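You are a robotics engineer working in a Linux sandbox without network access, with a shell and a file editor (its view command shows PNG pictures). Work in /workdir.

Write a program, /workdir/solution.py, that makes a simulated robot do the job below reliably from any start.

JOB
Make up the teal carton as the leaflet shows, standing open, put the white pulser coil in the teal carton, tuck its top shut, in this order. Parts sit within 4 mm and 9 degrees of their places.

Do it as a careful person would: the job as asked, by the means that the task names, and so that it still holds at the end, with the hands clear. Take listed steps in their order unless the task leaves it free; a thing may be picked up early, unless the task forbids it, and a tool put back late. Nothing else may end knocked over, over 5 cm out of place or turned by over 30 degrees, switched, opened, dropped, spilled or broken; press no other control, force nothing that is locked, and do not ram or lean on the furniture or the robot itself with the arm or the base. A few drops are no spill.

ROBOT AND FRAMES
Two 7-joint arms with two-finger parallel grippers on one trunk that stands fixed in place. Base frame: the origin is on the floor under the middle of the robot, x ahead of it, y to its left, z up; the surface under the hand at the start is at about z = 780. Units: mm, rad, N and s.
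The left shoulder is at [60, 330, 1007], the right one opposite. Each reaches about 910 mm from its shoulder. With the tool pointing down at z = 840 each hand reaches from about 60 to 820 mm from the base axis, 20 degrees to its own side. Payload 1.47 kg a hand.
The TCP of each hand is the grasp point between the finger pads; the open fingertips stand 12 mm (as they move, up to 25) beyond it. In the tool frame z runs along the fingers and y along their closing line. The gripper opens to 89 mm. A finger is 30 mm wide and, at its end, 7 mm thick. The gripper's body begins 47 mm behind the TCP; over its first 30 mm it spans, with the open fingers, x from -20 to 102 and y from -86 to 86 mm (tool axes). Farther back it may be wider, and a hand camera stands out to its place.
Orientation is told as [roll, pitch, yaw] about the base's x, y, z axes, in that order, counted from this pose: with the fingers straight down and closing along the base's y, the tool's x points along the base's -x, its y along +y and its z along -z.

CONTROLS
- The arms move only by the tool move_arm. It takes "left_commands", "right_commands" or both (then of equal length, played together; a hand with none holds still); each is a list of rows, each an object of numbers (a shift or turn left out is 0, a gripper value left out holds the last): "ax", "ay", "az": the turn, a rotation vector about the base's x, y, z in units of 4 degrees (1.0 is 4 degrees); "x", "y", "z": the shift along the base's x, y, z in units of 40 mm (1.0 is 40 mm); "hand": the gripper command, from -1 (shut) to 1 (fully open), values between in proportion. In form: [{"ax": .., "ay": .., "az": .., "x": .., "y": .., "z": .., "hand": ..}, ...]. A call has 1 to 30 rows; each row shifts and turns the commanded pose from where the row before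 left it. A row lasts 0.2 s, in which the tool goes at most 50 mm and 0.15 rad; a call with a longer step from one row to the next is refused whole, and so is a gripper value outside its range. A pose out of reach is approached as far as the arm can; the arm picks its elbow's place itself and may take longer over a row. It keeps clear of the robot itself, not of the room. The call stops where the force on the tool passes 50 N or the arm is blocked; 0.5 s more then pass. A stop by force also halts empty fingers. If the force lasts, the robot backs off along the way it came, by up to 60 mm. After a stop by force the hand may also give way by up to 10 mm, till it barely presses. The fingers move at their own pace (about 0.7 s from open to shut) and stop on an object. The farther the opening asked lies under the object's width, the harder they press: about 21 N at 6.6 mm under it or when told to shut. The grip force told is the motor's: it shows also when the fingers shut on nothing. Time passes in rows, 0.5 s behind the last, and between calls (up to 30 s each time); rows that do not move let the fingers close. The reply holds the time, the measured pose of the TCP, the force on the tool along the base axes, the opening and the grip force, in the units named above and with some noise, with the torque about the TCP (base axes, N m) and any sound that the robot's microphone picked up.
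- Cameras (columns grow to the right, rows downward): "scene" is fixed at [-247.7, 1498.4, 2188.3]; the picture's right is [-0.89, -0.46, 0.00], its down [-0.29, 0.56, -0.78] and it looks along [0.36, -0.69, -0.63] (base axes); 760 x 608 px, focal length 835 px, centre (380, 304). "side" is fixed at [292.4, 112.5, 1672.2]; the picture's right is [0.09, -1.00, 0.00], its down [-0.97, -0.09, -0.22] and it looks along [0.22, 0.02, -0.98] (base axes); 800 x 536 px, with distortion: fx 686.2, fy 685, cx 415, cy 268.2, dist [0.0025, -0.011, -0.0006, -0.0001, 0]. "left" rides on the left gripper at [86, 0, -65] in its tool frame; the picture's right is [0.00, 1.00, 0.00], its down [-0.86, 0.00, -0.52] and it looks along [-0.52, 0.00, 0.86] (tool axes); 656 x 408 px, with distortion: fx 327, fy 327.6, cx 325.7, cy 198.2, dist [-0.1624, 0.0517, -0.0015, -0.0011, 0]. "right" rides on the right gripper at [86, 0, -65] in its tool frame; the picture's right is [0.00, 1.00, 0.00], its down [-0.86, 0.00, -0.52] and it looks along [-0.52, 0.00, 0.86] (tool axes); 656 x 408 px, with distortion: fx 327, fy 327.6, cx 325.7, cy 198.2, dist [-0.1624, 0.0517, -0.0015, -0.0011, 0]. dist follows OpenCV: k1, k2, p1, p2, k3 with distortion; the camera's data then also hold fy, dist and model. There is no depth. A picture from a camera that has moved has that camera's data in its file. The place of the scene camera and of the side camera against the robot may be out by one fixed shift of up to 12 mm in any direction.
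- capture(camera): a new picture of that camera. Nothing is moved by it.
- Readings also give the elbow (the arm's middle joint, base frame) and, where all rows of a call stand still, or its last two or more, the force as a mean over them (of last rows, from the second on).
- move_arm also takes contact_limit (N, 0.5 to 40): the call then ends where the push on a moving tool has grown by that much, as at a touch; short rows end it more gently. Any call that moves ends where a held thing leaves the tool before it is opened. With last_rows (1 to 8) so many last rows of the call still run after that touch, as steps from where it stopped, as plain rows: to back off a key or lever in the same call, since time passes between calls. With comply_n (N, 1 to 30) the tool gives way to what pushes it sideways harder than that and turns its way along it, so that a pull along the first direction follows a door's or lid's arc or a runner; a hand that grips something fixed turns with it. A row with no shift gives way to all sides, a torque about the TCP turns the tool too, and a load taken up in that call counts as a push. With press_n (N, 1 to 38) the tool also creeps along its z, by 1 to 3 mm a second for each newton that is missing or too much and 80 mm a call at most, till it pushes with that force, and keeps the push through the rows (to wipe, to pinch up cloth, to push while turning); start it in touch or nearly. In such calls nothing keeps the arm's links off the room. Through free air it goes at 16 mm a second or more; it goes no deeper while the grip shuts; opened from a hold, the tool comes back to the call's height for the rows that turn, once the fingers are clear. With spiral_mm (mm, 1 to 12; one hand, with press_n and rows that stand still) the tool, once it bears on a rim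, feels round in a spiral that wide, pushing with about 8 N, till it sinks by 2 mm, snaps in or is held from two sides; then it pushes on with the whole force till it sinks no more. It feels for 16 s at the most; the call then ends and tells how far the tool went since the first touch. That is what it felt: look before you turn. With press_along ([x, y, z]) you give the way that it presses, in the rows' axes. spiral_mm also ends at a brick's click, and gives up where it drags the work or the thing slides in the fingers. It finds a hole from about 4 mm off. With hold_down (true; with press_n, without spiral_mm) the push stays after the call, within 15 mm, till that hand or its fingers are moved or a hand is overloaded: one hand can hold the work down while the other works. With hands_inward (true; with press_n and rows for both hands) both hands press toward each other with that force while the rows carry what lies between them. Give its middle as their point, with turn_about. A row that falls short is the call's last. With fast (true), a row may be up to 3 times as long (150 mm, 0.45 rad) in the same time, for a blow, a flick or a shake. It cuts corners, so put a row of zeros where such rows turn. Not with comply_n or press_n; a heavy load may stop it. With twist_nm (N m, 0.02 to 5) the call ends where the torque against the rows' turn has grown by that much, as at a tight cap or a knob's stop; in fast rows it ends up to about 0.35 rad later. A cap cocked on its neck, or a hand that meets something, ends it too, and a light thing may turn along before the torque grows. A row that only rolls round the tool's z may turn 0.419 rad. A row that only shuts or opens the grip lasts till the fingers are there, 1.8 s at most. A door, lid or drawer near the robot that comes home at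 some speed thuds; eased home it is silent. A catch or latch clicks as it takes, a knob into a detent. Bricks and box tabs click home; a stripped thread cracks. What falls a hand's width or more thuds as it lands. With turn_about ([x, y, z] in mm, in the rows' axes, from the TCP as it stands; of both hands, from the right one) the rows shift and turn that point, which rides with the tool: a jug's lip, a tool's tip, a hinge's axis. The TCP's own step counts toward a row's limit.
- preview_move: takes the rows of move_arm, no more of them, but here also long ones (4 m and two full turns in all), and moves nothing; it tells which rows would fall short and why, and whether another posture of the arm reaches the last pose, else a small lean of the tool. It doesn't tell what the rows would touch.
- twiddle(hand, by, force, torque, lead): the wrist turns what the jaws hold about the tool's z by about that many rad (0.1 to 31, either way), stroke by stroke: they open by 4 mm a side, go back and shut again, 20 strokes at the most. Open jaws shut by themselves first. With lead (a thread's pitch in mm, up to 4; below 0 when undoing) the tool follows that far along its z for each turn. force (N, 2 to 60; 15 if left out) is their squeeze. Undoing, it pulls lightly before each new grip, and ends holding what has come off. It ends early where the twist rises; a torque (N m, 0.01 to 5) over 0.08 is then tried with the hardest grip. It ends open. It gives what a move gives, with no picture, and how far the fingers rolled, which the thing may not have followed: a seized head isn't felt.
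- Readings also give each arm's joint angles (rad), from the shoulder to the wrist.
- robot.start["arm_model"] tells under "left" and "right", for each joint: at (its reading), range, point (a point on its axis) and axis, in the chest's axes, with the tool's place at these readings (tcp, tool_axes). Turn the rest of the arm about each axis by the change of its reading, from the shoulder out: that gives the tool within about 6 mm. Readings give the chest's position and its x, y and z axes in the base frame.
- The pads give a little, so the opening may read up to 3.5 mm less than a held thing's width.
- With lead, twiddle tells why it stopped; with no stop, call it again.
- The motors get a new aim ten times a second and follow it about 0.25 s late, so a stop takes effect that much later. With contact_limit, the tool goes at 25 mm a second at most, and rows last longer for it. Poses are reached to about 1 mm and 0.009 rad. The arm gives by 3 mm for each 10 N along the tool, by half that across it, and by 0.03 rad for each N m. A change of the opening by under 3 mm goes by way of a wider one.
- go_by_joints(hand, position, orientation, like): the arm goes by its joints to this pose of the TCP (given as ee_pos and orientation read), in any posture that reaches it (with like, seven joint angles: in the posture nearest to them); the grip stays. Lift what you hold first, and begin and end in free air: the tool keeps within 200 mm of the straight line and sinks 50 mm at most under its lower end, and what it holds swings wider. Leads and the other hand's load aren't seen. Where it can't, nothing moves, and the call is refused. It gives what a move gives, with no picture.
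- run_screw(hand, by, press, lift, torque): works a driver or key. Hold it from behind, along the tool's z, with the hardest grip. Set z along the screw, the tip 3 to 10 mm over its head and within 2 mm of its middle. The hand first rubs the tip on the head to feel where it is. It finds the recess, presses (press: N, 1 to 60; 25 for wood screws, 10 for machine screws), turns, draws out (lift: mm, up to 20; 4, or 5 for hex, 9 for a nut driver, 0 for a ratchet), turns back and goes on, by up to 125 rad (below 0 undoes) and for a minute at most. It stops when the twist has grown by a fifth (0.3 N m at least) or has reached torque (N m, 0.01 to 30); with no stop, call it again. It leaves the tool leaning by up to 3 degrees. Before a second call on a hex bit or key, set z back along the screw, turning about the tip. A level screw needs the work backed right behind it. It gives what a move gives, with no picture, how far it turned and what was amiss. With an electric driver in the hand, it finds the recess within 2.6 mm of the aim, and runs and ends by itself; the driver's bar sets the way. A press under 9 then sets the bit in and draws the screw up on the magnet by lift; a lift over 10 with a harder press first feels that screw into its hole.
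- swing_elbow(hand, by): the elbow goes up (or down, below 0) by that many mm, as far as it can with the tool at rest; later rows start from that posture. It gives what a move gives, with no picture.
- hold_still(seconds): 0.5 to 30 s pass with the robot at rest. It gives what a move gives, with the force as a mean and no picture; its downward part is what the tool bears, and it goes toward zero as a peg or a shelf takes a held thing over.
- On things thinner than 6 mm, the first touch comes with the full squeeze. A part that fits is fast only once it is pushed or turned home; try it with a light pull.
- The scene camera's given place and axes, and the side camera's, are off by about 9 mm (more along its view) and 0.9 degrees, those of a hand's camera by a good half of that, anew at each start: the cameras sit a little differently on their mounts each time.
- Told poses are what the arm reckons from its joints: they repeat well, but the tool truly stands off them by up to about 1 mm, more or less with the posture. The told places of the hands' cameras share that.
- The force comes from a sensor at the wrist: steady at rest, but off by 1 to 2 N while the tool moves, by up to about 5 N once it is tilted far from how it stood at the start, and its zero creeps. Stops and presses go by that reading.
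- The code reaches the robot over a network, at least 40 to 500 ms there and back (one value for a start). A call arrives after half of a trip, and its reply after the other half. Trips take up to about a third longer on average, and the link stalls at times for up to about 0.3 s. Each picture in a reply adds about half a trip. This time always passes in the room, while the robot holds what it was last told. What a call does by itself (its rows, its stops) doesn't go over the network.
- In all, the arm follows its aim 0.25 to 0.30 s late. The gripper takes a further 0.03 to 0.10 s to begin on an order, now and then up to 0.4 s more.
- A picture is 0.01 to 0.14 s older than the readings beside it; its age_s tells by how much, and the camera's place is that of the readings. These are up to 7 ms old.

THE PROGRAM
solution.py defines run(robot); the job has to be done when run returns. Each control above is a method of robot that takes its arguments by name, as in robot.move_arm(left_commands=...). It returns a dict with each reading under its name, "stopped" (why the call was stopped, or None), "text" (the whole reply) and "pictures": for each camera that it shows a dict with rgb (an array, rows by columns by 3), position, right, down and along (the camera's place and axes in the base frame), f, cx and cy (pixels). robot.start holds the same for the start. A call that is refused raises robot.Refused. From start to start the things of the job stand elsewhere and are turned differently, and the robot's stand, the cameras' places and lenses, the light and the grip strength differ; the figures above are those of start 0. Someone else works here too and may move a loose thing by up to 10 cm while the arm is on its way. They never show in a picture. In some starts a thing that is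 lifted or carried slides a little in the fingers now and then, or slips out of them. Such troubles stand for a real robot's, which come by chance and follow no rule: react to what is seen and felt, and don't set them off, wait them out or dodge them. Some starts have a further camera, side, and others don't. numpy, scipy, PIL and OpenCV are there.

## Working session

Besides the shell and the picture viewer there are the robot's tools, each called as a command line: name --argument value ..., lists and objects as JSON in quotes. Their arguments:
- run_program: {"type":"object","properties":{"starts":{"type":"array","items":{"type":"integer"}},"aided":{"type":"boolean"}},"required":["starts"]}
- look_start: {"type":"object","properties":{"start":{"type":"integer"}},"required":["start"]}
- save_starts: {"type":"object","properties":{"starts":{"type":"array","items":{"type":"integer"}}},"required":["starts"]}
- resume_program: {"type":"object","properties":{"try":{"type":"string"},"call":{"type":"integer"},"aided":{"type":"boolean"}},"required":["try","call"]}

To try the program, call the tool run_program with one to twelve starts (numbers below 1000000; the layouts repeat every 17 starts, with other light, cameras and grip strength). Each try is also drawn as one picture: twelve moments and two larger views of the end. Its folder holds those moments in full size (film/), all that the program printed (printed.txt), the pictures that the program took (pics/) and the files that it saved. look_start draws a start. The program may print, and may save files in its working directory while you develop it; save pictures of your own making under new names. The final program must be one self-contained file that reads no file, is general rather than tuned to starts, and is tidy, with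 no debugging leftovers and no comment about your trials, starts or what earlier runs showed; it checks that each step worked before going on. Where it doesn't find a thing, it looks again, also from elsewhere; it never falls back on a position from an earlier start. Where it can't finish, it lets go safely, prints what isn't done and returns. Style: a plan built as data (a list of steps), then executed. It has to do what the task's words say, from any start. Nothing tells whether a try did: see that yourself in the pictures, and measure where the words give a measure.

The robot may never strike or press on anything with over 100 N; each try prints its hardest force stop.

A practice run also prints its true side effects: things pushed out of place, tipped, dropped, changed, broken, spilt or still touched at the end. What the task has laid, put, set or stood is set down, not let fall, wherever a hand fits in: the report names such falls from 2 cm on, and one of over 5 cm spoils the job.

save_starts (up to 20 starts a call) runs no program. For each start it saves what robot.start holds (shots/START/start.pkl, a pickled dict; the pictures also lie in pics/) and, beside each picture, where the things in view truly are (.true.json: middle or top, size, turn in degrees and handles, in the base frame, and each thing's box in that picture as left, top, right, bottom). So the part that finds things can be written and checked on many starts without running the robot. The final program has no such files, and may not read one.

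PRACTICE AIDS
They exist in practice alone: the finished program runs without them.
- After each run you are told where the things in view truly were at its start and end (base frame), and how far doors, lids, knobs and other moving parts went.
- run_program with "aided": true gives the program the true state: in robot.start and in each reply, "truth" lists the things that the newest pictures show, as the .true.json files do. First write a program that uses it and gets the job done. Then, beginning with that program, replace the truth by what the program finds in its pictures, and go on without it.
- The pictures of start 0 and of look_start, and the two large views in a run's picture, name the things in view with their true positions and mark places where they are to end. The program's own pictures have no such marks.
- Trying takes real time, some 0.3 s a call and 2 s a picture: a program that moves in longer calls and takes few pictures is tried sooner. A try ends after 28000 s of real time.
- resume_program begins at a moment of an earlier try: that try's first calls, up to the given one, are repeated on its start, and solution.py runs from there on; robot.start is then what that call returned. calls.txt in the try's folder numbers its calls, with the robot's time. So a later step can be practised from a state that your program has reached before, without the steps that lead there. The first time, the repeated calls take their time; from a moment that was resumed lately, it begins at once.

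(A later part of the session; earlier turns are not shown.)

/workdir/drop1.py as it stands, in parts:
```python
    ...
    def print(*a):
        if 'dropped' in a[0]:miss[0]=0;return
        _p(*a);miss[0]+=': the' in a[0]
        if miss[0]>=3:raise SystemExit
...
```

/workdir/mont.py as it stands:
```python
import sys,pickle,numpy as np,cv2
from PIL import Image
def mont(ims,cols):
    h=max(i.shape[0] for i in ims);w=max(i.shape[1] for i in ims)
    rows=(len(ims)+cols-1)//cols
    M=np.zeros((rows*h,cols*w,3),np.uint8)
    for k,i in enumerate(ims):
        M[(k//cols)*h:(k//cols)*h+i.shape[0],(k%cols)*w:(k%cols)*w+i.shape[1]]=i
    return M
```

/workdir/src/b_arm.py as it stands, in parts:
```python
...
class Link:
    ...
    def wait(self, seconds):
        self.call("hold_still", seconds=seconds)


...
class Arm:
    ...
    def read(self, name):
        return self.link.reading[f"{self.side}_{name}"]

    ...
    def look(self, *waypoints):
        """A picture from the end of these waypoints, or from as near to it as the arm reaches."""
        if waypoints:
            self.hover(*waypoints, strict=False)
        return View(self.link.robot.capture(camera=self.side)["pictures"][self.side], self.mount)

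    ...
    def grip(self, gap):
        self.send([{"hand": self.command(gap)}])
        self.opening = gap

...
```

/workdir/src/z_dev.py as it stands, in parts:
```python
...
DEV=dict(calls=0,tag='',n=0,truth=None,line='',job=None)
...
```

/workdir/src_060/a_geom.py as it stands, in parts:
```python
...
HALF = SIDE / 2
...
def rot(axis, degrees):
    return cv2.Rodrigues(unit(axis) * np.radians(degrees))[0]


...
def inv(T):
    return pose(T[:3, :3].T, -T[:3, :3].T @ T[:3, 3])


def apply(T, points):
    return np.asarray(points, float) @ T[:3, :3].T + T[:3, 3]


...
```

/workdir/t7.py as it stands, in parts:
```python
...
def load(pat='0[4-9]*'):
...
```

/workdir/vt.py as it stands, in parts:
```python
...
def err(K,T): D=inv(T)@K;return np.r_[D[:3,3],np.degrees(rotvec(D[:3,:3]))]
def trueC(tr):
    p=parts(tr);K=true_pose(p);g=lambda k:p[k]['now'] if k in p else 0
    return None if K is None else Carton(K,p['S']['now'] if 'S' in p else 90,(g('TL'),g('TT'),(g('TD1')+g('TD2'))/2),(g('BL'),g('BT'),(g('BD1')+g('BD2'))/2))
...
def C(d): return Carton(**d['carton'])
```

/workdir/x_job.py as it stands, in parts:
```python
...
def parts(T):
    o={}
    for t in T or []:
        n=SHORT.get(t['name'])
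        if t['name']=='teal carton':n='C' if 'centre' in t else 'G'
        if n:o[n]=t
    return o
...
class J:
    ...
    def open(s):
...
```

```bash
cd /workdir && sed -n 340,700p src/d_job.py; cat src/e_plan.py
```

```text
        left, right = self.left, self.right
        right.hover(shift(right.aim, (0, -90, 20)))
        if not left.lower(self.standing @ self.grip):
            left.hover(shift(left.aim, 90 * Z))
            self.coil = shift(self.spot, PIN_TOP * Z)   # nothing else is loose on the table
            self.choose_spot()
            raise Setback("something is in the way of the carton")
        self.carton = replace(self.carton, K=self.standing)
        self.let_go()
        try:
            self.sight_standing()
        finally:
            left.hover(shift(left.aim, self.spot[:3, :3] @ (0, 110, 110)))

    def restand(self):
        """Carry the standing carton to its spot and hold it there, or over it if the lid is yet to be laid back."""
        arm, E = self.right, self.carton.K @ ENDS["top"]
        arm.turn_to(tips(E, ALONG, (0, 0, 75), 66))
        arm.move(tips(E, ALONG, (0, 0, 30), 66), tips(E, ALONG, (0, 0, -8.5), SIDE)[0], step=15)
        arm.seize(CARTON, 38)
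        T = tips(self.standing @ ENDS["top"], ALONG, (0, 0, -8.5), SIDE)[0]
        arm.hover(shift(arm.aim, 45 * Z), step=15)
        arm.turn_to(shift(T, 45 * Z))
        self.set_down(arm, T)
        self.carton = replace(self.carton, K=self.standing)
        self.steady()
        if self.packed:
            return "fold the top dust flaps"
        if self.carton.top[0] > -50:
            arm.hover(shift(arm.aim, (0, -120, 150)))
            self.left.hover(shift(self.left.aim, 45 * Z), self.station @ UPRIGHT @ STEADY)
            self.inspect("top")
        return "crease the top tuck"

    def let_go(self):
        """Open the left hand and draw it out level, from under the lid."""
        left = self.left
        left.release(62)
        T = pose(left.aim[:3, :3], [*left.aim[:2, 3], (self.carton.K @ STEADY)[2, 3]])
        out = self.carton.K[:3, 2]
        left.hover(T, shift(T, 22 * out), shift(T, 45 * out + 8 * Z), step=8)

    def sight_standing(self):
        """Measure the free carton with both cameras; returns the view from above."""
        K = self.carton.K
        T = K @ STEADY
        if self.left.aim[2, 2] < -0.9:
            self.left.swing(shift(T, 240 * K[:3, 2] + 200 * Z), SIDELONG)
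        views = [self.left.look(shift(T, 30 * Z - 135 * T[:3, 2])),
                 self.right.look(tips(K @ ENDS["top"], across(away=10), (0, 10, 75), self.right.opening))]
        carton, share = fit(views, self.carton, (4, 1, 4, 0.5, 5, 0.5))
        off = inv(self.standing) @ carton.K
        if share < 0.5 or np.linalg.norm(off[:3, 3]) > 12 or np.degrees(np.linalg.norm(rotvec(off[:3, :3]))) > 12:
            raise Setback("the carton does not stand where it was put", "find the carton")
        self.carton = carton
        return views[1]

    def steady(self):
        left = self.left
        self.sight_standing()
        T = self.carton.K @ STEADY
        out = self.carton.K[:3, 2]
        left.hover((shift(T, 45 * out + 10 * Z), 62))
        left.move(shift(T, 18 * out), T, step=10)
        self.take_hold(STEADY)
        self.inspect("top", (1.5, 1, 3, 1, 1, 1))

    # ------------------------------------------------------------ the flaps of one end

    def trace(self, *stops, step, offset=CLEAR):
        """Lead the right hand's fingertips through stops of lean, x, z, opening and finger."""
        self.right.move(*[tips(self.E @ offset, across(lean), (x, 0, z), gap, finger)
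                          for lean, x, z, gap, finger in stops], step=step, turn=0.08)

    def crease(self, end):
        """Take the tuck between the fingers and swing the lid back under it, which bends the tuck in."""
        arm, hinge = self.right, np.array([-HALF, 0, 0.5])
        E = self.E @ CLEAR
        arm.hover(tips(E, across(), hinge + 75 * Z, 56))
        arm.move(tips(E, across(), hinge + 45 * Z, 6.5)[0], step=10)
        arm.grip(6.5)
        path = ((-12, 8, 6), (-25, 15, 6), (-38, 22, 6), (-50, 27, 5), (-61, 30, 3))
        arm.move(*[tips(E, across(lean), hinge + rot(Y, lid) @ Z * LID - across(lean) @ (0, aside, 2), 6.5, -1)
                   for lid, lean, aside in path], step=5)
        arm.grip(16)
        arm.back_off(50, step=8)
        if self.sight_folds(end)[1] < 35:
            raise Setback("the tuck is not creased")

    def sight_folds(self, end):
        """The angles of a lid that stands up or leans back, and of its tuck."""
        view = self.right.look(tips(self.E @ CLEAR, across(), (-45, -15, 85), 16))
        self.carton = folds(view, self.carton, end)
        return getattr(self.carton, end)[:2]

    def lay_back(self):
        """Bend the top lid far back, out of the coil's and the fingers' way."""
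        if self.sight_folds("top")[0] > -10:
            self.unbend()
        self.trace((22, -8, 60, 6.5, -1), (22, -12, 20, 6.5, -1), step=20)
        self.trace((22, -28, 12, 6.5, -1), (10, -38, 6, 6.5, -1), (-2, -43, 0.3, 6.5, -1), step=4)
        self.link.wait(2)
        self.trace((10, -38, 6, 6.5, -1), (22, -22, 16, 6.5, -1), (10, -10, 65, 16, -1), step=10)
        self.carton = replace(self.carton, top=(-72, *self.carton.top[1:]))

    def widen(self):
        """Bend the weak top dust flap outward, so that the coil's foot gets past it."""
        arm = self.right
        arm.hover(tips(self.E, across(), (2, 0, 60), 6.5))
        arm.move(tips(self.E, across(), (2, 0, 12), 6.5), step=12)
        arm.move(tips(self.E, across(), (2, 15.5, 12), 6.5), step=4)
        self.link.wait(1)
        arm.hover(tips(self.E, across(), (2, 8, 14), 6.5), tips(self.E, across(), (2, 8, 65), 16), step=12)
        self.carton = replace(self.carton, top=(*self.carton.top[:2], -25))

    def pinch_flaps(self):
        """Sweep both bottom dust flaps inward at once, and press them flat."""
        arm, E = self.right, self.E
        arm.hover(tips(E, ALONG, (3, 0, 60), 58))
        arm.move(tips(E, ALONG, (3, 0, 9), 58), step=15)
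        arm.grip(8)
        arm.move(tips(E, ALONG, (3, 0, 3), 8), tips(E, ALONG, (3, 0, 0.8), 8), step=4)
        self.link.wait(2)
        arm.hover(tips(E, ALONG, (3, 0, 65), 8), step=15)
        self.carton = replace(self.carton, bottom=(*self.carton.bottom[:2], 60))

    def push_flaps(self):
        """Fold the top dust flaps one by one with a corner of the shut fingers."""
        arm = self.right

        def corner(away, y, z, side):
            R = across(away=away)
            return tips(self.E, R, np.array([2, y, z]) + side * 15 * R[:, 0], 8)

        arm.hover(corner(0, 38, 45, 1), step=20)
        arm.move(corner(0, 38, 14, 1), corner(0, 28, 14, 1), step=6)
        arm.move(corner(0, 16, 11, 1), corner(0, 8, 6, 1), corner(0, 3, 0, 1), step=3)
        self.link.wait(1)
        arm.move(corner(0, 3, 35, 1), corner(35, -28, 32, -1), step=20)
        arm.move(corner(35, -28, 16, -1), step=6)
        arm.move(corner(35, -18, 13, -1), corner(35, -11, 7, -1), corner(35, -8, -1.5, -1), step=3)
        self.link.wait(2)
        arm.hover(corner(35, -8, 30, -1), tips(self.E, across(), (0, 0, 65), 8), step=15)
        self.carton = replace(self.carton, top=(*self.carton.top[:2], 60))

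    def sight_lid(self, end, view=None):
        """Tells whether an end is tucked shut, and notes the angles of its lid and tuck."""
        view = view or self.inspect(end)[0]
        upright = min(getattr(self.carton, end)[0], 0)   # till it leans over, only its blank inside shows
        self.carton = folds(view, self.carton, end, [*range(90, 17, -4), upright], (0, 70, ENTRY))
        lid, tuck, _ = getattr(self.carton, end)
        return lid > 84 and tuck > 45

    def bring_lid_over(self):
        """One finger lifts the lid along its arc and tips it over while the other holds the dust flaps down."""
        self.trace((-9, -74, 58, 86, -1), step=25, offset=REACHING)
        self.right.grip(86)
        self.trace((-9, -74, -7, 86, -1), step=10, offset=REACHING)
        self.trace((-9, -63.5, -7, 79, -1), (-5, -62.8, 1, 79, -1), (-2, -60, 11, 79, -1), (0, -54.5, 19, 71, -1),
                   (0, -43.5, 26, 56, -1), (4, -26, 28, 38, -1), (12, 10, 3.5, 38, 1), step=5, offset=REACHING)
        self.trace((15, 10, 3.5, 26.5, 1), step=2.5, offset=REACHING)
        self.trace((13, -4, 22, 30.5, -1), (10, 0, 16.5, 34, -1), (3, -1, 10.8, 34, -1), step=4)

    def aim_tuck(self, end):
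        """One finger holds the lid while the other bends the tuck, little by little, till it points
        at the slot behind the wall; tells whether it does."""
        arm = self.right
        doubt = np.r_[1.5, 1, 1, 1, 1, 1, 2, 0, 0, 0, 0]
        doubt[FOLDS[end]] = 5, 15
        guess = replace(self.carton, **{end: (65, getattr(self.carton, end)[1], 80)})
        self.carton = fit([arm.look()], guess, doubt, reach=10)[0]
        self.E = self.carton.K @ ENDS[end]
        self.trace((3, -1.3, 10.8, 29, -1), (3, -1.3, 10.8, 25, -1), (11.5, 23, 5.8, 28.5, 1), step=3)
        for _ in range(9):
            tuck = cut_edges(arm.look(), self.E)[1]
            if tuck > ENTRY - 2:
                break
            arm.grip(arm.opening - np.clip((ENTRY - tuck) / 4.5, 0.8, 2.5))
        return abs(tuck - ENTRY) < 6.5

    def dip_tuck(self):
        """Take the finger off the tuck, and lower the lid till the tuck is in the slot."""
        arm = self.right
        x = apply(inv(self.E) @ arm.pose, (0, arm.gap / 2, finger_length(arm.gap)))[0] + 2
        self.trace(*[(lean, x + out, z, arm.opening, 1) for lean, out, z in ((11, 0, 5.8), (10, 0, 2.4), (2.5, 1, 2.4))],
                   step=1.5)

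    def unbend(self):
        """Lead the lid back by the tuck's edge, and push that edge outward: the tuck opens again."""
        self.trace((5, 26, 12, 30, 1), (0, 26, 50, 30, 1), (0, 33, 45, 6.5, -1), (0, 33, 3, 6.5, -1), step=10)
        path = ((0, 20, 3), (0, 12, 8), (0, 3.5, 21), (3, -12.7, 30), (8, -31, 30), (12, -45, 23),
                (15, -53, 13.5), (15, -65, 20.5))
        self.trace(*[(lean, x + 7, z, 6.5, -1) for lean, x, z in path], step=5)
        self.link.wait(1)
        self.trace((15, -50, 25, 6.5, -1), (5, -35, 65, 6.5, -1), step=10)

    def tuck(self, end):
        self.sight_lid(end)
        lid = getattr(self.carton, end)[0]
        if lid < 70:
            if lid > -5:
                self.unbend()
            self.bring_lid_over()
            if not self.aim_tuck(end):
                self.unbend()
                self.carton = replace(self.carton, **{end: (-45, 70, 60)})
                raise Setback("the tuck does not point at the slot")
            self.dip_tuck()
        gap = self.right.opening
        self.trace((3, 4, 4.5, gap, -1), (0, 7, 0.8, gap, -1), step=2)
        self.trace((0, 8, 60, gap, -1), step=15)
        self.carton = replace(self.carton, **{end: (90, ENTRY, 90)})
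        if not self.sight_lid(end):
            raise Setback("the lid is not tucked in")
        self.carton = replace(self.carton, **{end: (90, ENTRY, 90)})

    # ------------------------------------------------------------ the coil

    def coil_grips(self, middles, toward_lid):
        """Ways to take the coil by its sides, as yaw and lean, and the room that each leaves
        beside a carton standing at each of these places."""
        def distance(points, others):
            return np.linalg.norm((points[:, None] - others)[..., :2], axis=2).min(0)

        first = wrap(heading(self.coil[:3, 0]) + 30, 180) - 30
        ways, rooms = [(yaw, lean) for lean in (0, -12) for yaw in (first, first + 180) if yaw < 175], []
        for yaw, lean in ways:
            T = pose(rot(Z, yaw) @ rot(Y, lean) @ down(0), self.coil[:3, 3])
            fingers = apply(T, [(0, y, 0) for y in (-38, -15, 15, 38)])
            body = apply(T, [(102, 0, -62), (60, 0, -62), (0, 60, -62), (0, -60, -62)])
            room = np.minimum(distance(fingers, middles) - 50,
                              distance(np.r_[fingers, body], middles + 45 * toward_lid) - 44)
            clear = self.table.at(self.table.to_tall, body).min() - 8
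            rooms.append(np.minimum(room, min(2 * clear, 20)) + 0.4 * lean - 0.01 * abs(yaw + 70))
        return ways, np.array(rooms)

    def pick_coil(self):
        if self.packed:
            return "steady the carton"
        arm = self.right
        arm.hover(shift(arm.aim, 25 * Z))
        ways, rooms = self.coil_grips(self.carton.K[None, :3, 3], -self.carton.K[:3, 0])
        if rooms.max() < 0:
            self.choose_spot()
            if np.linalg.norm((self.standing - self.carton.K)[:3, 3]) > 15:
                raise Setback("the coil lies too near the carton", "restand the carton")
        yaw, lean = ways[rooms.argmax()]
        R = rot(Z, yaw) @ rot(Y, lean) @ down(0)
        floor = self.coil[:3, 3] - PIN_TOP * Z
        arm.turn_to(tips(BASE, R, floor + 110 * Z, 40))
        for height, slack in ((50, 8), (9, 2.5)):
            stopped = arm.attempt(tips(BASE, R, floor + height * Z, 40), step=12, contact_limit=4 if height < 20 else 40)
            score, F = spot_coil(arm.look(), self.coil, 30)[0]
            off = inv(self.coil) @ F
            if score < (0.07 if np.linalg.norm(off[:3, 3]) < slack else 0.14):
                raise Setback("the coil has been moved", "find the coil")
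            self.coil = F
            floor = F[:3, 3] - PIN_TOP * Z
            if stopped or np.linalg.norm(off[:3, 3]) > slack or abs(wrap(heading(off[:3, 0]), 180)) > 10:
                raise Setback("the coil is not between the fingers")
        arm.seize(COIL, 14)
        self.coil_grip = arm.aim, lean
        arm.hover(shift(arm.aim, 30 * Z), shift(arm.aim, 85 * Z))

    def put_coil_back(self):
        arm, T = self.right, self.coil_grip[0]
        arm.turn_to(shift(T, 85 * Z))
        self.set_down(arm, T)

    def put_coil(self):
        """Lower the coil along the flap that was bent outward, and let it go as deep as the fingers fit in."""
        arm, R = self.right, across(away=self.coil_grip[1])

        def over(y, z):
            return tips(self.carton.K @ ENDS["top"], R, (0, y, z), COIL_WIDE)[0]

        arm.turn_to(over(4, 55))
        carton, share = fit([arm.look()], self.carton, (2, 0.3, 2, 0.2, 2, 0.2), reach=10)
        if share < 0.3:
            self.put_coil_back()
            raise Setback("the carton does not stand where it was put", "find the carton")
        arm.hover(over(4, 34), step=15)
        arm.attempt(over(4, 22), over(0.5, 16), over(0.5, -4.5), step=4, contact_limit=3)
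        arm.release(COIL_WIDE + 4)
        arm.hover(shift(arm.aim, 25 * Z), shift(arm.aim, 70 * Z), step=8)
        if not self.sight_contents():
            raise Setback("the coil is not seen in the carton", "find the coil")

    def sight_contents(self):
        """Tells whether the coil stands in the carton."""
        arm, E = self.right, self.carton.K @ ENDS["top"]
        arm.turn_to(tips(E, across(), (0, -58, 62), arm.opening))
        score, F = spot_coil(arm.look(), pose(p=[*E[:2, 3], TABLE + PIN_TOP + 2]), 12)[0]
        self.packed = score > 0.08
        if self.packed:
            self.coil = F
        return self.packed

    # ------------------------------------------------------------ ending

    def finish(self):
        self.let_go()
        if not self.sight_lid("top", self.sight_standing()):
            raise Setback("the top has sprung open", "steady the carton")
        self.right.hover(shift(self.right.aim, 60 * Z))

    def clear_hands(self):
        """After a setback, lift the right hand clear, and the left one if it has come out empty."""
        with suppress(Setback):
            self.right.rise(min(self.right.pose[2, 3] + 70, TABLE + 300), step=15)
            if not self.left.load:
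                self.left.grip(max(self.left.opening, 62))
                self.left.attempt(shift(self.left.pose, -50 * self.left.pose[:3, 2]), step=15)

    def give_up(self):
        """Set down what the hands hold, and take them away."""
        left, right = self.left, self.right
        with suppress(Setback):
            if right.load == COIL:
                self.put_coil_back()
            elif right.load:
                self.set_down(right, tips(self.standing @ ENDS["top"], ALONG, (0, 0, -8.5), SIDE)[0])
            self.park(right)
        with suppress(Setback):
            if left.load and self.held[2, 1] > 0.5:
                self.stand()
            elif left.load:
                self.set_down(left, shift(self.spot, (HALF + 1) * Z) @ CARRY)


# ---------------------------------------------------------------- the plan

# A lasting step stays done when a setback leads back to an earlier one.
Step = namedtuple("Step", "name action arguments lasting", defaults=((), False))

PLAN = [
    Step("find the blank", Job.find_blank),
    Step("survey the table", Job.survey, lasting=True),
    Step("measure the blank", Job.sight_blank),
    Step("open the blank", Job.open_blank),
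    Step("lift the carton", Job.lift_carton),
    Step("square the carton", Job.square),
    Step("crease the bottom tuck", Job.crease, ("bottom",), lasting=True),
    Step("fold the bottom dust flaps", Job.pinch_flaps, lasting=True),
    Step("tuck the bottom shut", Job.tuck, ("bottom",), lasting=True),
    Step("turn the carton over", Job.turn_over),
    Step("crease the top tuck", Job.crease, ("top",), lasting=True),
    Step("lay the top lid back", Job.lay_back),
    Step("widen the opening", Job.widen),
    Step("stand the carton", Job.stand),
    Step("pick up the coil", Job.pick_coil),
    Step("put the coil in", Job.put_coil),
    Step("steady the carton", Job.steady),
    Step("fold the top dust flaps", Job.push_flaps, lasting=True),
    Step("tuck the top shut", Job.tuck, ("top",)),
    Step("let go", Job.finish),
]
# These run only after a setback; each tells at which step the work goes on.
REMEDIES = [
    Step("find the carton", Job.find_carton),
    Step("restand the carton", Job.restand),
    Step("find the coil", Job.recover_coil),
]
TRIES = 4


def execute(job, plan, remedies):
    steps = {step.name: step for step in plan + remedies}
    names = [step.name for step in plan]
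    following = dict(zip(names, names[1:]))
    failures, done = Counter(), set()
    name = reached = names[0]
    while name:
        step = steps[name]
        reached = name if name in names else reached
        try:
            onward = None if name in done else step.action(job, *step.arguments)
            if step.lasting:
                done.add(name)
            name = onward or following.get(name)
        except Setback as setback:
            print(f"{name}: {setback}")
            failures[name] += 1
            if failures[name] >= TRIES:
                job.give_up()
                print("Not done:", ", ".join(n for n in names[names.index(reached):] if n not in done))
                return
            job.clear_hands()
            name = setback.remedy or name
    print("The coil is in the carton, and the carton is shut.")


def run(robot):
    execute(Job(robot), PLAN, REMEDIES)
```

```bash
cd /workdir && cat src/z_dev.py mk.py t23.py t24.py t27.py vt.py
```

```text
# ======== dev overlay
import pickle,base64,sys
np.set_printoptions(precision=1,suppress=True,linewidth=170)
#PARTS
LOG=[]
DEV=dict(calls=0,tag='',n=0,truth=None,line='',job=None)
def err(K,T): D=inv(T)@K;return np.r_[D[:3,3],np.degrees(rotvec(D[:3,:3]))]
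def note(*a): DEV['line']+=' '+' '.join(f'{x:.1f}' if isinstance(x,float) else str(x) for x in a)
class Spy:
    def __init__(s,robot): s.r=robot;s.start=robot.start;s.Refused=robot.Refused
    def __getattr__(s,n):
        def f(**k):
            DEV['calls']+=1;o=getattr(s.r,n)(**k)
            if n=='capture':
                j=DEV['job'];DEV['truth']=o.get('truth');DEV['n']+=1
                pickle.dump(dict(pic=o['pictures'][k['camera']],truth=o.get('truth'),left=j.left.pose,right=j.right.pose,side=k['camera'],gaps=(j.left.gap,j.right.gap),mount=getattr(j,k['camera']).mount.copy(),carton=j.carton and vars(j.carton)),open(f"d_{DEV['calls']:04d}_{DEV['tag']}.pkl",'wb'))
            elif o.get('stopped') and 'held thing' not in o['stopped'] and DEV['tag']!='stand':note('<'+o['stopped'][:60]+'>')
            if n=='move_arm' and np.linalg.norm(o['right_moment'])>.25 and np.linalg.norm(o['right_contact_force'])>2.5 and DEV['tag'] not in('push_flaps','survey'):note(f"M{np.linalg.norm(o['right_moment']):.2f}@{DEV['calls']}")
            LOG.append((DEV['calls'],DEV['tag'],n,k,{a:b for a,b in o.items() if a not in('pictures','truth')}))
            return o
        return f
def angles(end,keys='L T D1 D2'):
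    p=parts(DEV['truth']);return '/'.join(f"{p[end[0].upper()+k]['now']:.0f}" if end[0].upper()+k in p else '-' for k in keys.split())
_fit=fit
def fit(views,carton,doubt,calibrate=None,reach=16):
    c,q=_fit(views,carton,doubt,calibrate,reach);p=parts(DEV['truth']);K=true_pose(p)
    if VERBOSE and reach!=5 and K is not None:note(f'q{q:.2f}',err(c.K,K).round(1).tolist().__str__().replace(' ',''),f"S{c.corner:.0f}/{p['S']['now'] if 'S' in p else -1:.0f}")
    elif reach!=5 and DEV['tag'] not in('lift_carton','find_carton') and (q<.55 or K is not None and c.corner>30 and abs(err(c.K,K)[:3]).max()>3.5):note(f'q{q:.2f}',err(c.K,K).round(0).astype(int) if K is not None else '')
    return c,q
def trueC(tr):
    p=parts(tr);K=true_pose(p);g=lambda k:p[k]['now'] if k in p else 0
    return None if K is None else Carton(K,p['S']['now'] if 'S' in p else 90,(g('TL'),g('TT'),(g('TD1')+g('TD2'))/2),(g('BL'),g('BT'),(g('BD1')+g('BD2'))/2))
def judge(name,f):
    def g(*a):
        c,q=f(*a);T=trueC(DEV['truth'])
        if T and (name=='locate' or T.quarter or q<.6 or abs(err(c.K,T.K)).max()>4):note(f"{name} {q:.2f} k{'U' if T.upright else T.quarter} S{T.corner:.0f} tilt{np.degrees(np.arcsin(T.K[2,1])):.0f}",str(err(c.K,T.K).round().astype(int).tolist()).replace(' ',''))
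        if name=='locate' and PEEK and T and np.linalg.norm((T.K[:3,3]-a[2])[:2])<60:return replace(c,K=T.K,corner=T.corner),1
        return c,q
    return g
locate,refit=judge('locate',locate),judge('refit',refit)
_in=Job.inspect
def inspect(s,end,*a):
    r=_in(s,end,*a);T=trueC(DEV['truth'])
    if T and INSPECT:note('E'+str(err(s.E,T.K@ENDS[end])[:3].round(1).tolist()).replace(' ',''),'off'+str(err(s.held,T.K)[:4].round().astype(int).tolist()).replace(' ',''))
    return r
Job.inspect=inspect;INSPECT=0
def wrap_step(step):
    def action(job,*a):
        DEV['tag']=step.action.__name__+''.join(x[0] for x in a)
        pickle.dump((DEV['calls'],step.name,{k:(vars(v) if k in('carton','table') and v else v) for k,v in vars(job).items() if k not in('link','left','right','views')},[{k:(tuple(v) if k=='load' and v else v) for k,v in vars(x).items() if k!='link'} for x in(job.left,job.right)]),open(f"state_{DEV['calls']:04d}_{DEV['tag']}.pkl",'wb'))
        c0=DEV['calls']
        try:
            r=step.action(job,*a);n=step.action.__name__
            if n=='survey':note('spot',job.spot[:2,3],round(heading(job.spot[:3,0])),'mount',job.right.mount[:3])
            pass
            if n=='tuck':note(angles(a[0]))
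            if n in('put_coil','finish','pick_coil','survey') and 'coil' in parts(DEV['truth']):
                c=parts(DEV['truth'])['coil'];K=true_pose(parts(DEV['truth']))
                if n=='put_coil' and K is not None:note('in K',apply(inv(K),c['centre']),wrap(c['yaw']-heading(K[:3,0]),90).round(),c['tilt'],'seen',apply(inv(K),job.coil[:3,3])[[0,2]],angles('top'))
                elif n!='finish':note('coil err',job.coil[:2,3]-c['centre'][:2])
            return r
        finally:
            if DEV['line']:print(f"{c0} {DEV['tag']}:{DEV['line']}");DEV['line']=''
            if STOP==DEV['tag']:raise SystemExit
    return step._replace(action=action)
_ce=cut_edges
def cut_edges(v,E):
    a=_ce(v,E);note(f"{a[1]:.0f}({angles(DEV['tag'][-1],'T')})");return a
_sl=Job.sight_lid
def sight_lid(s,end,*v):
    a=_sl(s,end,*v);note(f"lid{getattr(s.carton,end)[0]:.0f}({angles(end,'L')})");return a
Job.sight_lid=sight_lid
_sf=Job.sight_folds
def sight_folds(s,end):
    a=_sf(s,end);t=angles(end,'L T')
    if '-'==t[-1] or t[:2]=='-/' or abs(np.array(a)-np.array(t.split('/'),float)).max()>9 or a[1]<50:note('saw %.0f/%.0f'%a,'true',t)
    return a
Job.sight_folds=sight_folds
_att=Arm.attempt
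def attempt(s,*w,**o):
    r=_att(s,*w,**o)
    if DEV['tag']=='open_blank' and s.opening==37 and VERBOSE==0 and PEEK==2:
        s.look();T=trueC(DEV['truth']);rest=DEV['job'].rest
        if T:
            sl=rot(Y,T.corner)@Z;P=apply(T.K,[HALF*(sl+Z),-HALF*(sl+Z),HALF*(sl-Z)]);Q=apply(inv(s.pose),P)
            note(f'S{T.corner:.0f} gap{s.gap:.0f} depth far/near',(finger_length(s.gap)-Q[:2,2]).round(),'C',apply(inv(rest),P[2])[[0,2]])
    if r=='it fell short':
        T=w[-1][0] if isinstance(w[-1],tuple) else w[-1];note('short',T[:3,3].round(),round(heading(T[:3,0])),(s.pose-T)[:3,3].round(),np.array(s.read('joint angles')))
    return r
Arm.attempt=attempt
VERBOSE,PEEK,STOP,STATE,DONE=0,0,'',None,0
#OPTIONS
if 'hook' in globals():hook()
PLAN=[wrap_step(s) for s in PLAN];REMEDIES=[wrap_step(s) for s in REMEDIES]
def run(robot):
    resumed=STATE and robot.start['clock']>0
    if resumed:robot.start.setdefault('pictures',{})
    job=DEV['job']=Job(Spy(robot));plan=PLAN;DEV['truth']=robot.start.get('truth')
    if resumed:
        DEV['calls'],name,state,arms=pickle.loads(__import__('zlib').decompress(base64.b64decode(STATE)))
        names=[s.name for s in PLAN];i=names.index(name) if name in names else DONE
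        plan=[Step('resume',lambda job:name)]+[s._replace(action=lambda *a:None) if s.lasting and k<i else s for k,s in enumerate(PLAN)]
        for k,v in state.items():
            if k=='carton' and v:v=Carton(**v)
            if k=='table' and v:t=TableMap.__new__(TableMap);vars(t).update(v);v=t
            setattr(job,k,v)
        for a,d in zip((job.left,job.right),arms):vars(a).update(d);a.load=None if not a.load else CARTON if a.side=='left' else COIL
    try:execute(job,plan,REMEDIES)
    except SystemExit:pass
    finally:pickle.dump(LOG,open('log.pkl','wb'))
    print('calls',DEV['calls'],'t',round(job.link.reading['clock']))
#!/usr/bin/env python3
# mk.py [final] [OPT=val ...] [resume=RUN:tag]
import sys,glob,base64,zlib,pickle,numpy as np
s=''.join(open(f'src/{f}.py').read() for f in('a_geom','b_arm','c_see','d_job','e_plan'))
if 'final' not in sys.argv:
    x=open('x_job.py').read();opts=''
    for a in sys.argv[1:]:
        k,v=a.split('=',1)
        if k=='resume':
            run,tag=v.split(':');f=sorted(glob.glob(f'runs/{run}*/state_*{tag}.pkl'))[0];d=pickle.load(open(f,'rb'))
            t=d[2].get('table')
            if t:
                for n in('to_edge','to_tall'):t[n]=np.minimum(t[n],130).round().astype(np.float32)
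            opts+=f'STATE={base64.b64encode(zlib.compress(pickle.dumps(d),9))!r}\n';print(f,'call',d[0])
        elif k=='extra':s+=open(v).read()
        else:opts+=f'{k}={v!r}\n' if k=='STOP' else f'{k}={v}\n'
    s+=open('src/z_dev.py').read().replace('#PARTS',x[x.index('SHORT='):x.index('def holder_grip')]).replace('#OPTIONS',opts)
compile(s,'s','exec');open('solution.py','w').write(s)
import pickle,sys,numpy as np,glob
np.set_printoptions(precision=1,suppress=True,linewidth=170)
run,lo,hi=sys.argv[1],int(sys.argv[2]),int(sys.argv[3]);side=sys.argv[4] if len(sys.argv)>4 else 'left'
for c,tag,n,k,o in pickle.load(open(glob.glob(f'runs/{run}*/log.pkl')[0],'rb')):
    if lo<=c<=hi and n!='capture':print(c,tag,n[:4],np.array(o[side+'_ee_pos']),'gap',o[side+'_finger_gap'],'g',o[side+'_grip_force'],'F',np.array(o[side+'_contact_force']),o.get('stopped') or '',(o.get('sound') or ''))
from vt import *
run=sys.argv[1];ims=[]
st=pickle.load(open(sorted(glob.glob(f'runs/{run}*/state_*lift_carton.pkl'))[0],'rb'));rest=st[2]['rest']
for f in sorted(glob.glob(f'runs/{run}*/d_*.pkl')):
    n=int(os.path.basename(f)[2:6])
    if not int(sys.argv[2])<=n<=int(sys.argv[3]):continue
    d=pickle.load(open(f,'rb'));T=trueC(d['truth'])
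    if not T:continue
    K=inv(rest)@T.K
    print(os.path.basename(f)[2:-4],'S',round(T.corner),'k',T.quarter,K[:3,3],'yaw',round(heading(K[:3,1])-90),'diag',K[:3,:3]@rot(Y,T.corner/2)@Z*10)
    ims.append(label(draw(V(d),T,170,1),n))
show(ims[:12],4)
from vt import *
ims=[];half=int(os.environ.get('H',150));sc=float(os.environ.get('S',1.5))
for a in sys.argv[1:]:
    run,ns=a.split(':')
    for n in ns.split(','):
        d=pickle.load(open(glob.glob(f'runs/{run}*/d_{int(n):04d}_*.pkl')[0],'rb'));v=V(d);T=trueC(d['truth']) or C(d)
        m=np.clip(v.project(T.K[:3,3]+(0,0,15)).round().astype(int),0,np.array(v.size)-1);im=cv2.copyMakeBorder(u8(v.rgb),half,half,half,half,0)
        ims.append(label(cv2.resize(im[m[1]:m[1]+2*half,m[0]:m[0]+2*half],None,fx=sc,fy=sc,interpolation=cv2.INTER_CUBIC),f'{run[-2:]}:{n}'))
show(ims,min(len(ims),int(os.environ.get('C',3))))
# offline vision helpers
import json,glob,os,sys,time
from mont import *
for f in ('a_geom','b_arm','c_see','d_job'):exec(compile(open(f'/workdir/src/{f}.py').read(),f,'exec'))
np.set_printoptions(precision=1,suppress=True,linewidth=150)
src=open('/workdir/x_job.py').read();exec(src[src.index('SHORT='):src.index('def holder_grip')])
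def shot(n,cam):
    d=pickle.load(open(f'shots/{n}/start.pkl','rb'));tr=[]
    for c in ('left','right','scene'):tr+=json.load(open(f'shots/{n}/pics/000_{c}.true.json'))['things']
    return View(d['pictures'][cam],np.zeros(6)),tr
def saved(run,tag):
    o=[]
    for f in sorted(glob.glob(f'runs/{run}*/d_*_{tag}.pkl')):
        d=pickle.load(open(f,'rb'));d['name']=f[5:].replace('/d_',' ').replace('_start',':')[:-4];o.append(d)
    return o
def trueW(tr):
    g=parts(tr)['G'];R=rot(Z,g['yaw']+180);p=np.array(g['top'])+R@[-22,20.55,0];p[2]=TABLE;return pose(R,p)
def u8(im): 
    im=np.clip(im,0,255).astype(np.uint8);return np.ascontiguousarray(np.dstack([im]*3) if im.ndim==2 else im)
def label(im,t): cv2.putText(im,str(t),(2,12),0,.45,(255,255,0),1);return im
def show(ims,cols): Image.fromarray(mont(ims,cols)).save('v/a.png')
def draw(v,c,half=110,sc=2):
    o=Outline(v,c);cs=c.panels()[0];px=o.pixels(cs);aim,ok=o.seek(cs,3) if len(px) else (px,[])
    m=v.project(c.K[:3,3]).round().astype(int);im=cv2.copyMakeBorder(u8(v.rgb),half,half,half,half,0);m=np.clip(m,0,np.array(v.size)-1)
    im=cv2.resize(im[m[1]:m[1]+2*half,m[0]:m[0]+2*half],None,fx=sc,fy=sc,interpolation=cv2.INTER_CUBIC)
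    f=lambda p:tuple(int(round(x)) for x in ((p-m+half+.5)*sc-.5))
    for p,a,k in zip(px,aim,ok):cv2.circle(im,f(p),1,(255,0,0) if not k else (255,255,0),-1)
    return im
def err(K,T): D=inv(T)@K;return np.r_[D[:3,3],np.degrees(rotvec(D[:3,:3]))]
def trueC(tr):
    p=parts(tr);K=true_pose(p);g=lambda k:p[k]['now'] if k in p else 0
    return None if K is None else Carton(K,p['S']['now'] if 'S' in p else 90,(g('TL'),g('TT'),(g('TD1')+g('TD2'))/2),(g('BL'),g('BT'),(g('BD1')+g('BD2'))/2))
def V(d): return View(d['pic'],d['mount'].copy())
def C(d): return Carton(**d['carton'])
```

```bash
cd /workdir && python3 t23.py 068_start14 26 40; echo; python3 t23.py 068_start20 26 40; cat runs/068_start14/printed.txt; python3 t24.py 068_start14 26 42
```

```text
27 sight_blank move [587.5  -4.  904.5] gap 88.7 g 0.1 F [ 0.6  0.  -0.4]  
29 open_blank move [566.7  46.3 840.5] gap 88.7 g 0.0 F [ 0.1  0.4 -0.4]  
31 open_blank move [567.6  47.3 809.2] gap 88.7 g 0.1 F [0.  0.3 0.3]  
33 open_blank move [578.6  49.6 800. ] gap 88.7 g 0.1 F [-0.3  0.4 -0.2]  
34 open_blank move [578.6  49.9 800.6] gap 88.7 g 19.8 F [-0.6  0.5  1.4]  
35 open_blank move [596.8  54.  851.3] gap 37.1 g 0.2 F [-0.5 -0.1 -0.2] stopped in row 2 (left hand): the held thing left the tool; the commanded pose is now the measured one 
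36 open_blank move [596.8  54.  851.2] gap 37.1 g 0.1 F [-0.9  0.2 -0.3]  
38 open_blank move [588.1  51.1 846.8] gap 37.1 g 0.0 F [ 0.  -0.1  0. ]  
40 open_blank hold [588.2  51.2 846.7] gap 37.1 g 0.1 F [ 0.1  0.2 -0.4]  

27 sight_blank move [584.1  35.5 903.1] gap 89.0 g 0.0 F [ 0.1 -0.1 -0.1]  
29 open_blank move [552.9  78.1 841.8] gap 89.0 g 0.0 F [-0.5  0.1  0.2]  
31 open_blank move [552.   79.  809.6] gap 89.0 g 0.1 F [0.2 0.1 0.5]  
33 open_blank move [562.9  83.9 800.1] gap 89.0 g 0.0 F [-0.3  0.2  0.1]  
34 open_blank move [563.4  84.1 802.2] gap 87.7 g 24.1 F [-1.2  0.5  4.2]  
35 open_blank move [579.5  92.7 850.8] gap 36.5 g 0.5 F [-0.1 -0.2  0.4]  
37 open_blank move [573.2  88.3 848.9] gap 36.5 g 0.1 F [-0.6 -0.5  0.3] stopped in row 4 (left hand): the held thing left the tool; the commanded pose is now the measured one 
38 open_blank move [572.  90. 848.] gap 36.5 g 0.4 F [-0.1  0.3  0.5]  
40 open_blank hold [572.  90. 848.] gap 36.5 g 0.3 F [0.  0.1 0.3]  
1 survey: spot [ 527. -178.] 23 mount [-2.3  0.9  0.3] coil err [-1.3  0.7]
28 open_blank: S5 gap37 depth far/near [-32. -25.] C [27.  16.9] S5 gap37 depth far/near [-43.  -7.] C [27.  16.9]
calls 43 t 76Traceback (most recent call last):
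  File "/workdir/t24.py", line 3, in <module>
    st=pickle.load(open(sorted(glob.glob(f'runs/{run}*/state_*lift_carton.pkl'))[0],'rb'));rest=st[2]['rest']
                        ~~~~~~~~~~~~~~~~~~~~~~~~~~~~~~~~~~~~~~~~~~~~~~~~~~~~~~~~^^^
IndexError: list index out of range
```

```bash
cd /workdir && cat > t28.py <<'E'
from vt import *
for r in sorted(glob.glob('runs/0[56]*_start*')):
    if not os.path.exists(r+'/log.pkl'):continue
    L=pickle.load(open(r+'/log.pkl','rb'))
    for i,(c,tag,n,k,o) in enumerate(L):
        if tag=='open_blank' and n=='move_arm' and len(k.get('left_commands',[]))==1 and abs(k['left_commands'][0].get('hand',9)-(37/44.5-1))<1e-3 and 'x' not in k['left_commands'][0]:
            fs=[f for f in sorted(glob.glob(r+'/d_*_open_blank.pkl')) if int(os.path.basename(f)[2:6])<c]
            T=trueC(pickle.load(open(fs[-1],'rb'))['truth']) if fs else None
            nx=[x for x in L[i+1:] if x[2]=='move_arm'][:1]
            fs=[f for f in sorted(glob.glob(r+'/d_*.pkl')) if int(os.path.basename(f)[2:6])>c]
            T2=trueC(pickle.load(open(fs[0],'rb'))['truth']) if fs else None
            print(r[5:],c,'S0',T and round(T.corner,1),'pre',L[i-1][4]['left_ee_pos'][2],L[i-1][4]['left_contact_force'][2],'gap',o['left_finger_gap'],'g',o['left_grip_force'],'Fz',o['left_contact_force'][2],'dt',round(o['clock']-L[i-1][4]['clock'],1),'->',nx and nx[0][4]['left_finger_gap'],'S',T2 and round(T2.corner))
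E
python3 t28.py
```

```text
053_start0 38 S0 90 pre 800.1 0.0 gap 87.6 g 20.7 Fz 2.0 dt 1.7 -> 37.2 S 87
053_start2 38 S0 6.0 pre 800.3 0.1 gap 87.5 g 27.9 Fz 3.9 dt 1.7 -> 37.5 S 89
053_start3 38 S0 6.0 pre 799.3 -0.5 gap 87.1 g 27.5 Fz 5.2 dt 1.5 -> 37.2 S 89
053_start5 38 S0 90 pre 800.8 -0.4 gap 87.5 g 27.6 Fz 3.7 dt 1.8 -> 35.9 S 97
053_start7 46 S0 6.0 pre 799.6 0.0 gap 87.6 g 27.5 Fz 3.3 dt 1.6 -> 34.8 S 92
054_start0 38 S0 90 pre 799.8 0.0 gap 87.6 g 20.3 Fz 2.5 dt 1.7 -> 35.1 S 106
054_start10 38 S0 6.0 pre 798.8 0.2 gap 87.7 g 22.2 Fz 2.8 dt 1.8 -> 37.1 S 85
054_start12 38 S0 6.0 pre 799.7 0.0 gap 86.8 g 27.1 Fz 6.3 dt 1.6 -> 35.2 S 93
054_start14 38 S0 6.0 pre 799.1 0.2 gap 87.7 g 19.8 Fz 2.4 dt 1.7 -> 37.1 S 91
054_start2 38 S0 6.0 pre 799.5 0.1 gap 87.2 g 26.5 Fz 4.9 dt 1.6 -> 36.7 S 89
060_start0 38 S0 90 pre 800.0 0.4 gap 87.6 g 20.7 Fz 2.5 dt 1.7 -> 37.2 S 89
060_start14 38 S0 6.0 pre 799.2 -0.4 gap 88.4 g 20.2 Fz 2.1 dt 1.2 -> 36.7 S 24
060_start2 38 S0 6.0 pre 800.0 0.1 gap 87.5 g 27.3 Fz 4.0 dt 1.7 -> 36.7 S 90
061_start14 58 S0 24.2 pre 808.0 5.0 gap 59.8 g 19.6 Fz 27.0 dt 1.4 -> 36.7 S 0
061_start14 94 S0 0.0 pre 802.8 10.4 gap 88.1 g 20.1 Fz 11.2 dt 1.8 -> 88.1 S 0
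062_start14 38 S0 6.0 pre 799.9 -0.1 gap 87.7 g 20.0 Fz 2.1 dt 1.8 -> 36.7 S 90
064_start14 56 S0 90 pre 805.8 0.2 gap 84.7 g 18.3 Fz 8.5 dt 1.8 -> 37.1 S 92
065_start18 34 S0 6.0 pre 800.6 -0.1 gap 87.5 g 27.8 Fz 3.5 dt 1.6 -> 35.6 S 97
065_start20 34 S0 6.0 pre 800.1 0.3 gap 87.7 g 23.5 Fz 3.3 dt 1.8 -> 34.9 S 73
065_start21 34 S0 6.0 pre 800.3 -0.2 gap 87.6 g 27.8 Fz 4.2 dt 1.8 -> 45.2 S 64
065_start22 34 S0 6.0 pre 800.6 -0.2 gap 87.3 g 27.0 Fz 4.9 dt 1.5 -> 35.5 S 98
065_start23 34 S0 6.0 pre 799.7 -0.5 gap 87.6 g 27.7 Fz 3.2 dt 2.2 -> 36.0 S 90
065_start24 34 S0 6.0 pre 799.2 -0.5 gap 87.6 g 27.7 Fz 4.1 dt 1.7 -> 44.4 S 91
065_start25 34 S0 6.0 pre 801.0 0.1 gap 87.2 g 26.2 Fz 5.7 dt 1.7 -> 36.4 S 94
065_start26 34 S0 90 pre 799.2 -0.3 gap 87.6 g 27.5 Fz 3.8 dt 1.8 -> 36.4 S 89
067_start12 34 S0 6.0 pre 800.0 -0.2 gap 87.5 g 27.9 Fz 4.2 dt 1.6 -> 38.5 S 131
067_start20 34 S0 6.0 pre 800.0 0.3 gap 87.0 g 22.9 Fz 4.5 dt 1.7 -> 38.7 S 132
067_start21 34 S0 6.0 pre 800.3 0.0 gap 87.6 g 28.1 Fz 3.7 dt 1.8 -> 37.2 S 131
068_start12 34 S0 6.0 pre 800.5 0.2 gap 87.5 g 26.7 Fz 3.8 dt 1.7 -> 35.5 S 134
068_start14 34 S0 6.0 pre 800.0 -0.2 gap 88.7 g 19.8 Fz 1.4 dt 1.7 -> 37.1 S 5
068_start20 34 S0 6.0 pre 800.1 0.1 gap 87.7 g 24.1 Fz 4.2 dt 1.7 -> 36.5 S 133
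068_start21 34 S0 6.0 pre 799.9 -0.1 gap 87.2 g 27.1 Fz 4.4 dt 1.7 -> 36.0 S 133
```

```bash
cd /workdir && cat probe.py; cat > t29.py <<'E'
from vt import *
for run in ('068_start14','060_start14','062_start14','054_start14','068_start20','068_start12'):
    fs=sorted(glob.glob(f'runs/{run}/d_*_open_blank.pkl'))
    for f in fs[:2]:
        d=pickle.load(open(f,'rb'));T=trueC(d['truth'])
        if not T:continue
        sl=rot(Y,T.corner)@Z;P=apply(T.K,[HALF*(sl+Z),-HALF*(sl+Z)]);Q=apply(inv(d['left']),P);A=inv(d['left'])@T.K
        print(run,os.path.basename(f)[2:6],'S',T.corner,'gap',d['gaps'][0],'edges in tool',Q[0],Q[1],'axis',A[:3,1]*57.3,'believed err',err(C(d).K,T.K))
E
python3 t29.py
```

```text
def hook():
    global execute
    def execute(job,*a):
        for arm in (job.left,job.right):arm.look()
        print('top',angles('top'),'bottom',angles('bottom'),'S',parts(DEV['truth']).get('S',{}).get('now'))
068_start14 0030 S 6.0 gap 88.7 edges in tool [ 0.1 41.9 53.3] [ -0.4 -43.1  31.3] axis [57.3 -0.3  0.1] believed err [-0.7  0.4 -0.1  0.2 -0.1  0.6]
068_start14 0032 S 6.0 gap 88.7 edges in tool [-0.8 47.2 22.4] [ -1.2 -37.9   0.4] axis [57.3 -0.4  0.2] believed err [-0.7  0.4 -0.1  0.2 -0.1  0.6]
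060_start14 0034 S 6.0 gap 88.7 edges in tool [ 0.4 40.7 54.2] [ -0.3 -44.2  31.4] axis [57.3 -0.4 -0.2] believed err [ 0.1  0.3  0.1  0.2 -0.2  0.5]
060_start14 0036 S 6.0 gap 88.7 edges in tool [-0.3 47.8 22. ] [ -0.2 -37.3   0. ] axis [57.3 -0.   0.4] believed err [ 0.1  0.3  0.1  0.2 -0.2  0.5]
062_start14 0034 S 6.0 gap 88.7 edges in tool [ 1.  40.1 55. ] [  0.7 -44.8  32.2] axis [57.3 -0.3  0.2] believed err [ 0.4  0.2  0.1  0.2 -0.3  0.5]
062_start14 0036 S 6.0 gap 88.7 edges in tool [-0.  46.9 23.2] [ -0.4 -38.1   0.8] axis [57.3 -0.2 -0.1] believed err [ 0.4  0.2  0.1  0.2 -0.3  0.5]
054_start14 0034 S 6.0 gap 88.7 edges in tool [-0.1 40.2 54.5] [ -0.3 -44.7  31.9] axis [57.3 -0.2  0.1] believed err [-0.1  0.4 -0.1  0.2 -0.3  0.6]
054_start14 0036 S 6.0 gap 88.7 edges in tool [ 0.3 47.6 21.9] [  0.1 -37.3  -0.6] axis [57.3 -0.2  0.1] believed err [-0.1  0.4 -0.1  0.2 -0.3  0.6]
068_start20 0030 S 6.0 gap 89.0 edges in tool [ 1.8 41.7 54.6] [  1.7 -43.4  32.5] axis [57.3 -0.1 -0. ] believed err [ 0.6 -0.8 -1.3 -0.3  0.   0.1]
068_start20 0032 S 6.0 gap 89.0 edges in tool [-0.1 48.6 23.1] [  0.6 -36.5   1.1] axis [57.3  0.4  0.2] believed err [ 0.6 -0.8 -1.3 -0.3  0.   0.1]
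068_start12 0030 S 6.0 gap 88.8 edges in tool [-1.3 40.5 54. ] [  0.1 -44.6  32.2] axis [57.3  0.8  0.9] believed err [-0.4  0.  -0.4 -0.6 -0.1 -0.1]
068_start12 0032 S 6.0 gap 88.8 edges in tool [-0.6 47.4 23.7] [ -0.1 -37.7   1.7] axis [57.3  0.3  0.4] believed err [-0.4  0.  -0.4 -0.6 -0.1 -0.1]
```

```bash
cd /workdir && cat > probe2.py <<'E'


def hook():
    global execute
    def execute(job,*a):
        arm=job.left
        def st(t):
            arm.look();T=trueC(DEV['truth'])
            sl=rot(Y,T.corner)@Z;P=apply(T.K,[HALF*(sl+Z),-HALF*(sl+Z)]);Q=apply(inv(arm.pose),P);A=inv(arm.pose)@T.K
            print(t,'S',T.corner,'gap',arm.gap,arm.read('grip_force'),arm.force,'edges',Q[0],Q[1],'axis',A[:3,1]*57.3,{k:v.get('now') for k,v in parts(DEV['truth']).items() if v.get('now')})
        st('now')
        arm.grip(37);st('grip')
        job.link.wait(2);st('wait')
E
./mk.py extra=probe2.py
```

```text
(no output)
```

resume_program --try "068_start14" --call 33 --aided true

```text
start 14: the program ran to its end; ended at 66 s after 5 calls; force stops 0; side effects: teal carton is still touched; teal carton  side is still touched; teal carton  back is still touched; teal carton  side b is still touched; picture: runs/069_start14/film.png
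truly, at the start (base frame, mm): white pulser coil middle [573.0, -77.0, 790.0], turned 130.0 degrees; teal carton top [600.0, 33.0, 819.0], turned -166.0 degrees; top tuck middle [536.0, 113.0, 802.0], turned to 0.0 degrees (shut 90.0, open 0.0); top lid middle [542.0, 86.0, 802.0], turned to 0.0 degrees (shut 90.0, open 0.0); top far-side dust flap middle [587.0, 84.0, 800.0], turned to 0.0 degrees (shut 90.0, open 0.0); carton panel middle [553.0, 43.0, 802.0], turned to 6.0 degrees (shut 0.0, open 90.0); side panel middle [553.0, 43.0, 799.0], turned to 6.0 degrees (shut 0.0, open 90.0); back box flap middle [565.0, -344.0, 915.0], turned to -18.0 degrees (shut 90.0, open -18.0); carton panel middle [596.0, 53.0, 800.0], turned to 6.0 degrees (shut 0.0, open 90.0); bottom label-side dust flap middle [559.0, 11.0, 799.0], turned to -0.0 degrees (shut 90.0, open 0.0); blank rest middle [577.0, 48.0, 789.0], turned -76.0 degrees; left box flap middle [456.0, -430.0, 912.0], turned to -18.0 degrees (shut 90.0, open -18.0); bottom far-side dust flap middle [604.0, 22.0, 799.0], turned to 0.0 degrees (shut 90.0, open 0.0); sealed carton middle [495.0, -383.0, 850.0], turned 0.0 degrees; bottom lid middle [606.0, 10.0, 796.0], turned to -0.0 degrees (shut 90.0, open 0.0); bottom tuck middle [613.0, -17.0, 796.0], turned to -0.0 degrees (shut 90.0, open 0.0)
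truly, at the end (base frame, mm): teal carton middle [600.0, 54.0, 796.0], turned -168.0 degrees; white pulser coil middle [573.0, -77.0, 790.0], turned 130.0 degrees; teal carton top [604.0, 33.0, 819.0], turned -168.0 degrees; blank rest middle [577.0, 49.0, 789.0], turned -76.0 degrees; carton panel middle [600.0, 54.0, 799.0], turned to 4.8 degrees (shut 0.0, open 90.0); carton panel middle [557.0, 45.0, 801.0], turned to 4.8 degrees (shut 0.0, open 90.0); top far-side dust flap middle [593.0, 85.0, 799.0], turned to 0.0 degrees (shut 90.0, open 0.0); bottom far-side dust flap middle [608.0, 22.0, 799.0], turned to 0.0 degrees (shut 90.0, open 0.0); bottom label-side dust flap middle [563.0, 13.0, 798.0], turned to -0.0 degrees (shut 90.0, open 0.0); top lid middle [548.0, 88.0, 801.0], turned to 0.3 degrees (shut 90.0, open 0.0); bottom lid middle [609.0, 10.0, 796.0], turned to -0.1 degrees (shut 90.0, open 0.0); top tuck middle [543.0, 115.0, 801.0], turned to 0.0 degrees (shut 90.0, open 0.0); bottom tuck middle [615.0, -17.0, 796.0], turned to -0.0 degrees (shut 90.0, open 0.0); carton leaflet middle [744.0, -58.0, 913.0], turned -92.0 degrees; left box flap middle [456.0, -430.0, 912.0], turned to -18.0 degrees (shut 90.0, open -18.0); back box flap middle [565.0, -344.0, 915.0], turned to -18.0 degrees (shut 90.0, open -18.0)
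truly, parts that move: top tuck turns from 90 (shut) to 0 (open) degrees: 0 at the start, 0 to 0 on the way, 0 at the end; top lid turns from 90 (shut) to 0 (open) degrees: 0 at the start, 0 to 0.3 on the way, 0.3 at the end; top far-side dust flap turns from 90 (shut) to 0 (open) degrees: 0 at the start, 0 to 0 on the way, 0 at the end; carton panel turns from 0 (shut) to 90 (open) degrees: 6 at the start, 6 to 6 on the way, 6 at the end; side panel turns from 0 (shut) to 90 (open) degrees: 6 at the start, 4.8 to 6 on the way, 4.8 at the end; back box flap turns from 90 (shut) to -18 (open) degrees: -18 at the start, -18 to -18 on the way, -18 at the end; carton panel turns from 0 (shut) to 90 (open) degrees: 6 at the start, 6 to 6 on the way, 6 at the end; bottom label-side dust flap turns from 90 (shut) to 0 (open) degrees: -0 at the start, -0 to -0 on the way, -0 at the end
now S 4.8 gap 88.7 0.2 [-0.3  0.4 -0.2] edges [-1.9 44.1  0.4] [  1.1 -43.7   1.4] axis [57.3  2.  -0. ] {'S': 4.8, 'TL': 0.1}
grip S 4.8 gap 88.7 19.8 [-0.6  0.5  2.1] edges [-2.  44.   1.1] [  0.8 -43.9   2.2] axis [57.3  1.9  0.7] {'S': 4.8, 'TL': 0.2}
wait S 4.8 gap 88.7 20.0 [-0.6  0.6  2.2] edges [-2.  44.1  1.1] [  1.  -43.7   2.2] axis [57.3  1.9  0.6] {'S': 4.8, 'TL': 0.3, 'BL': -0.1}
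calls 5 t 66
```

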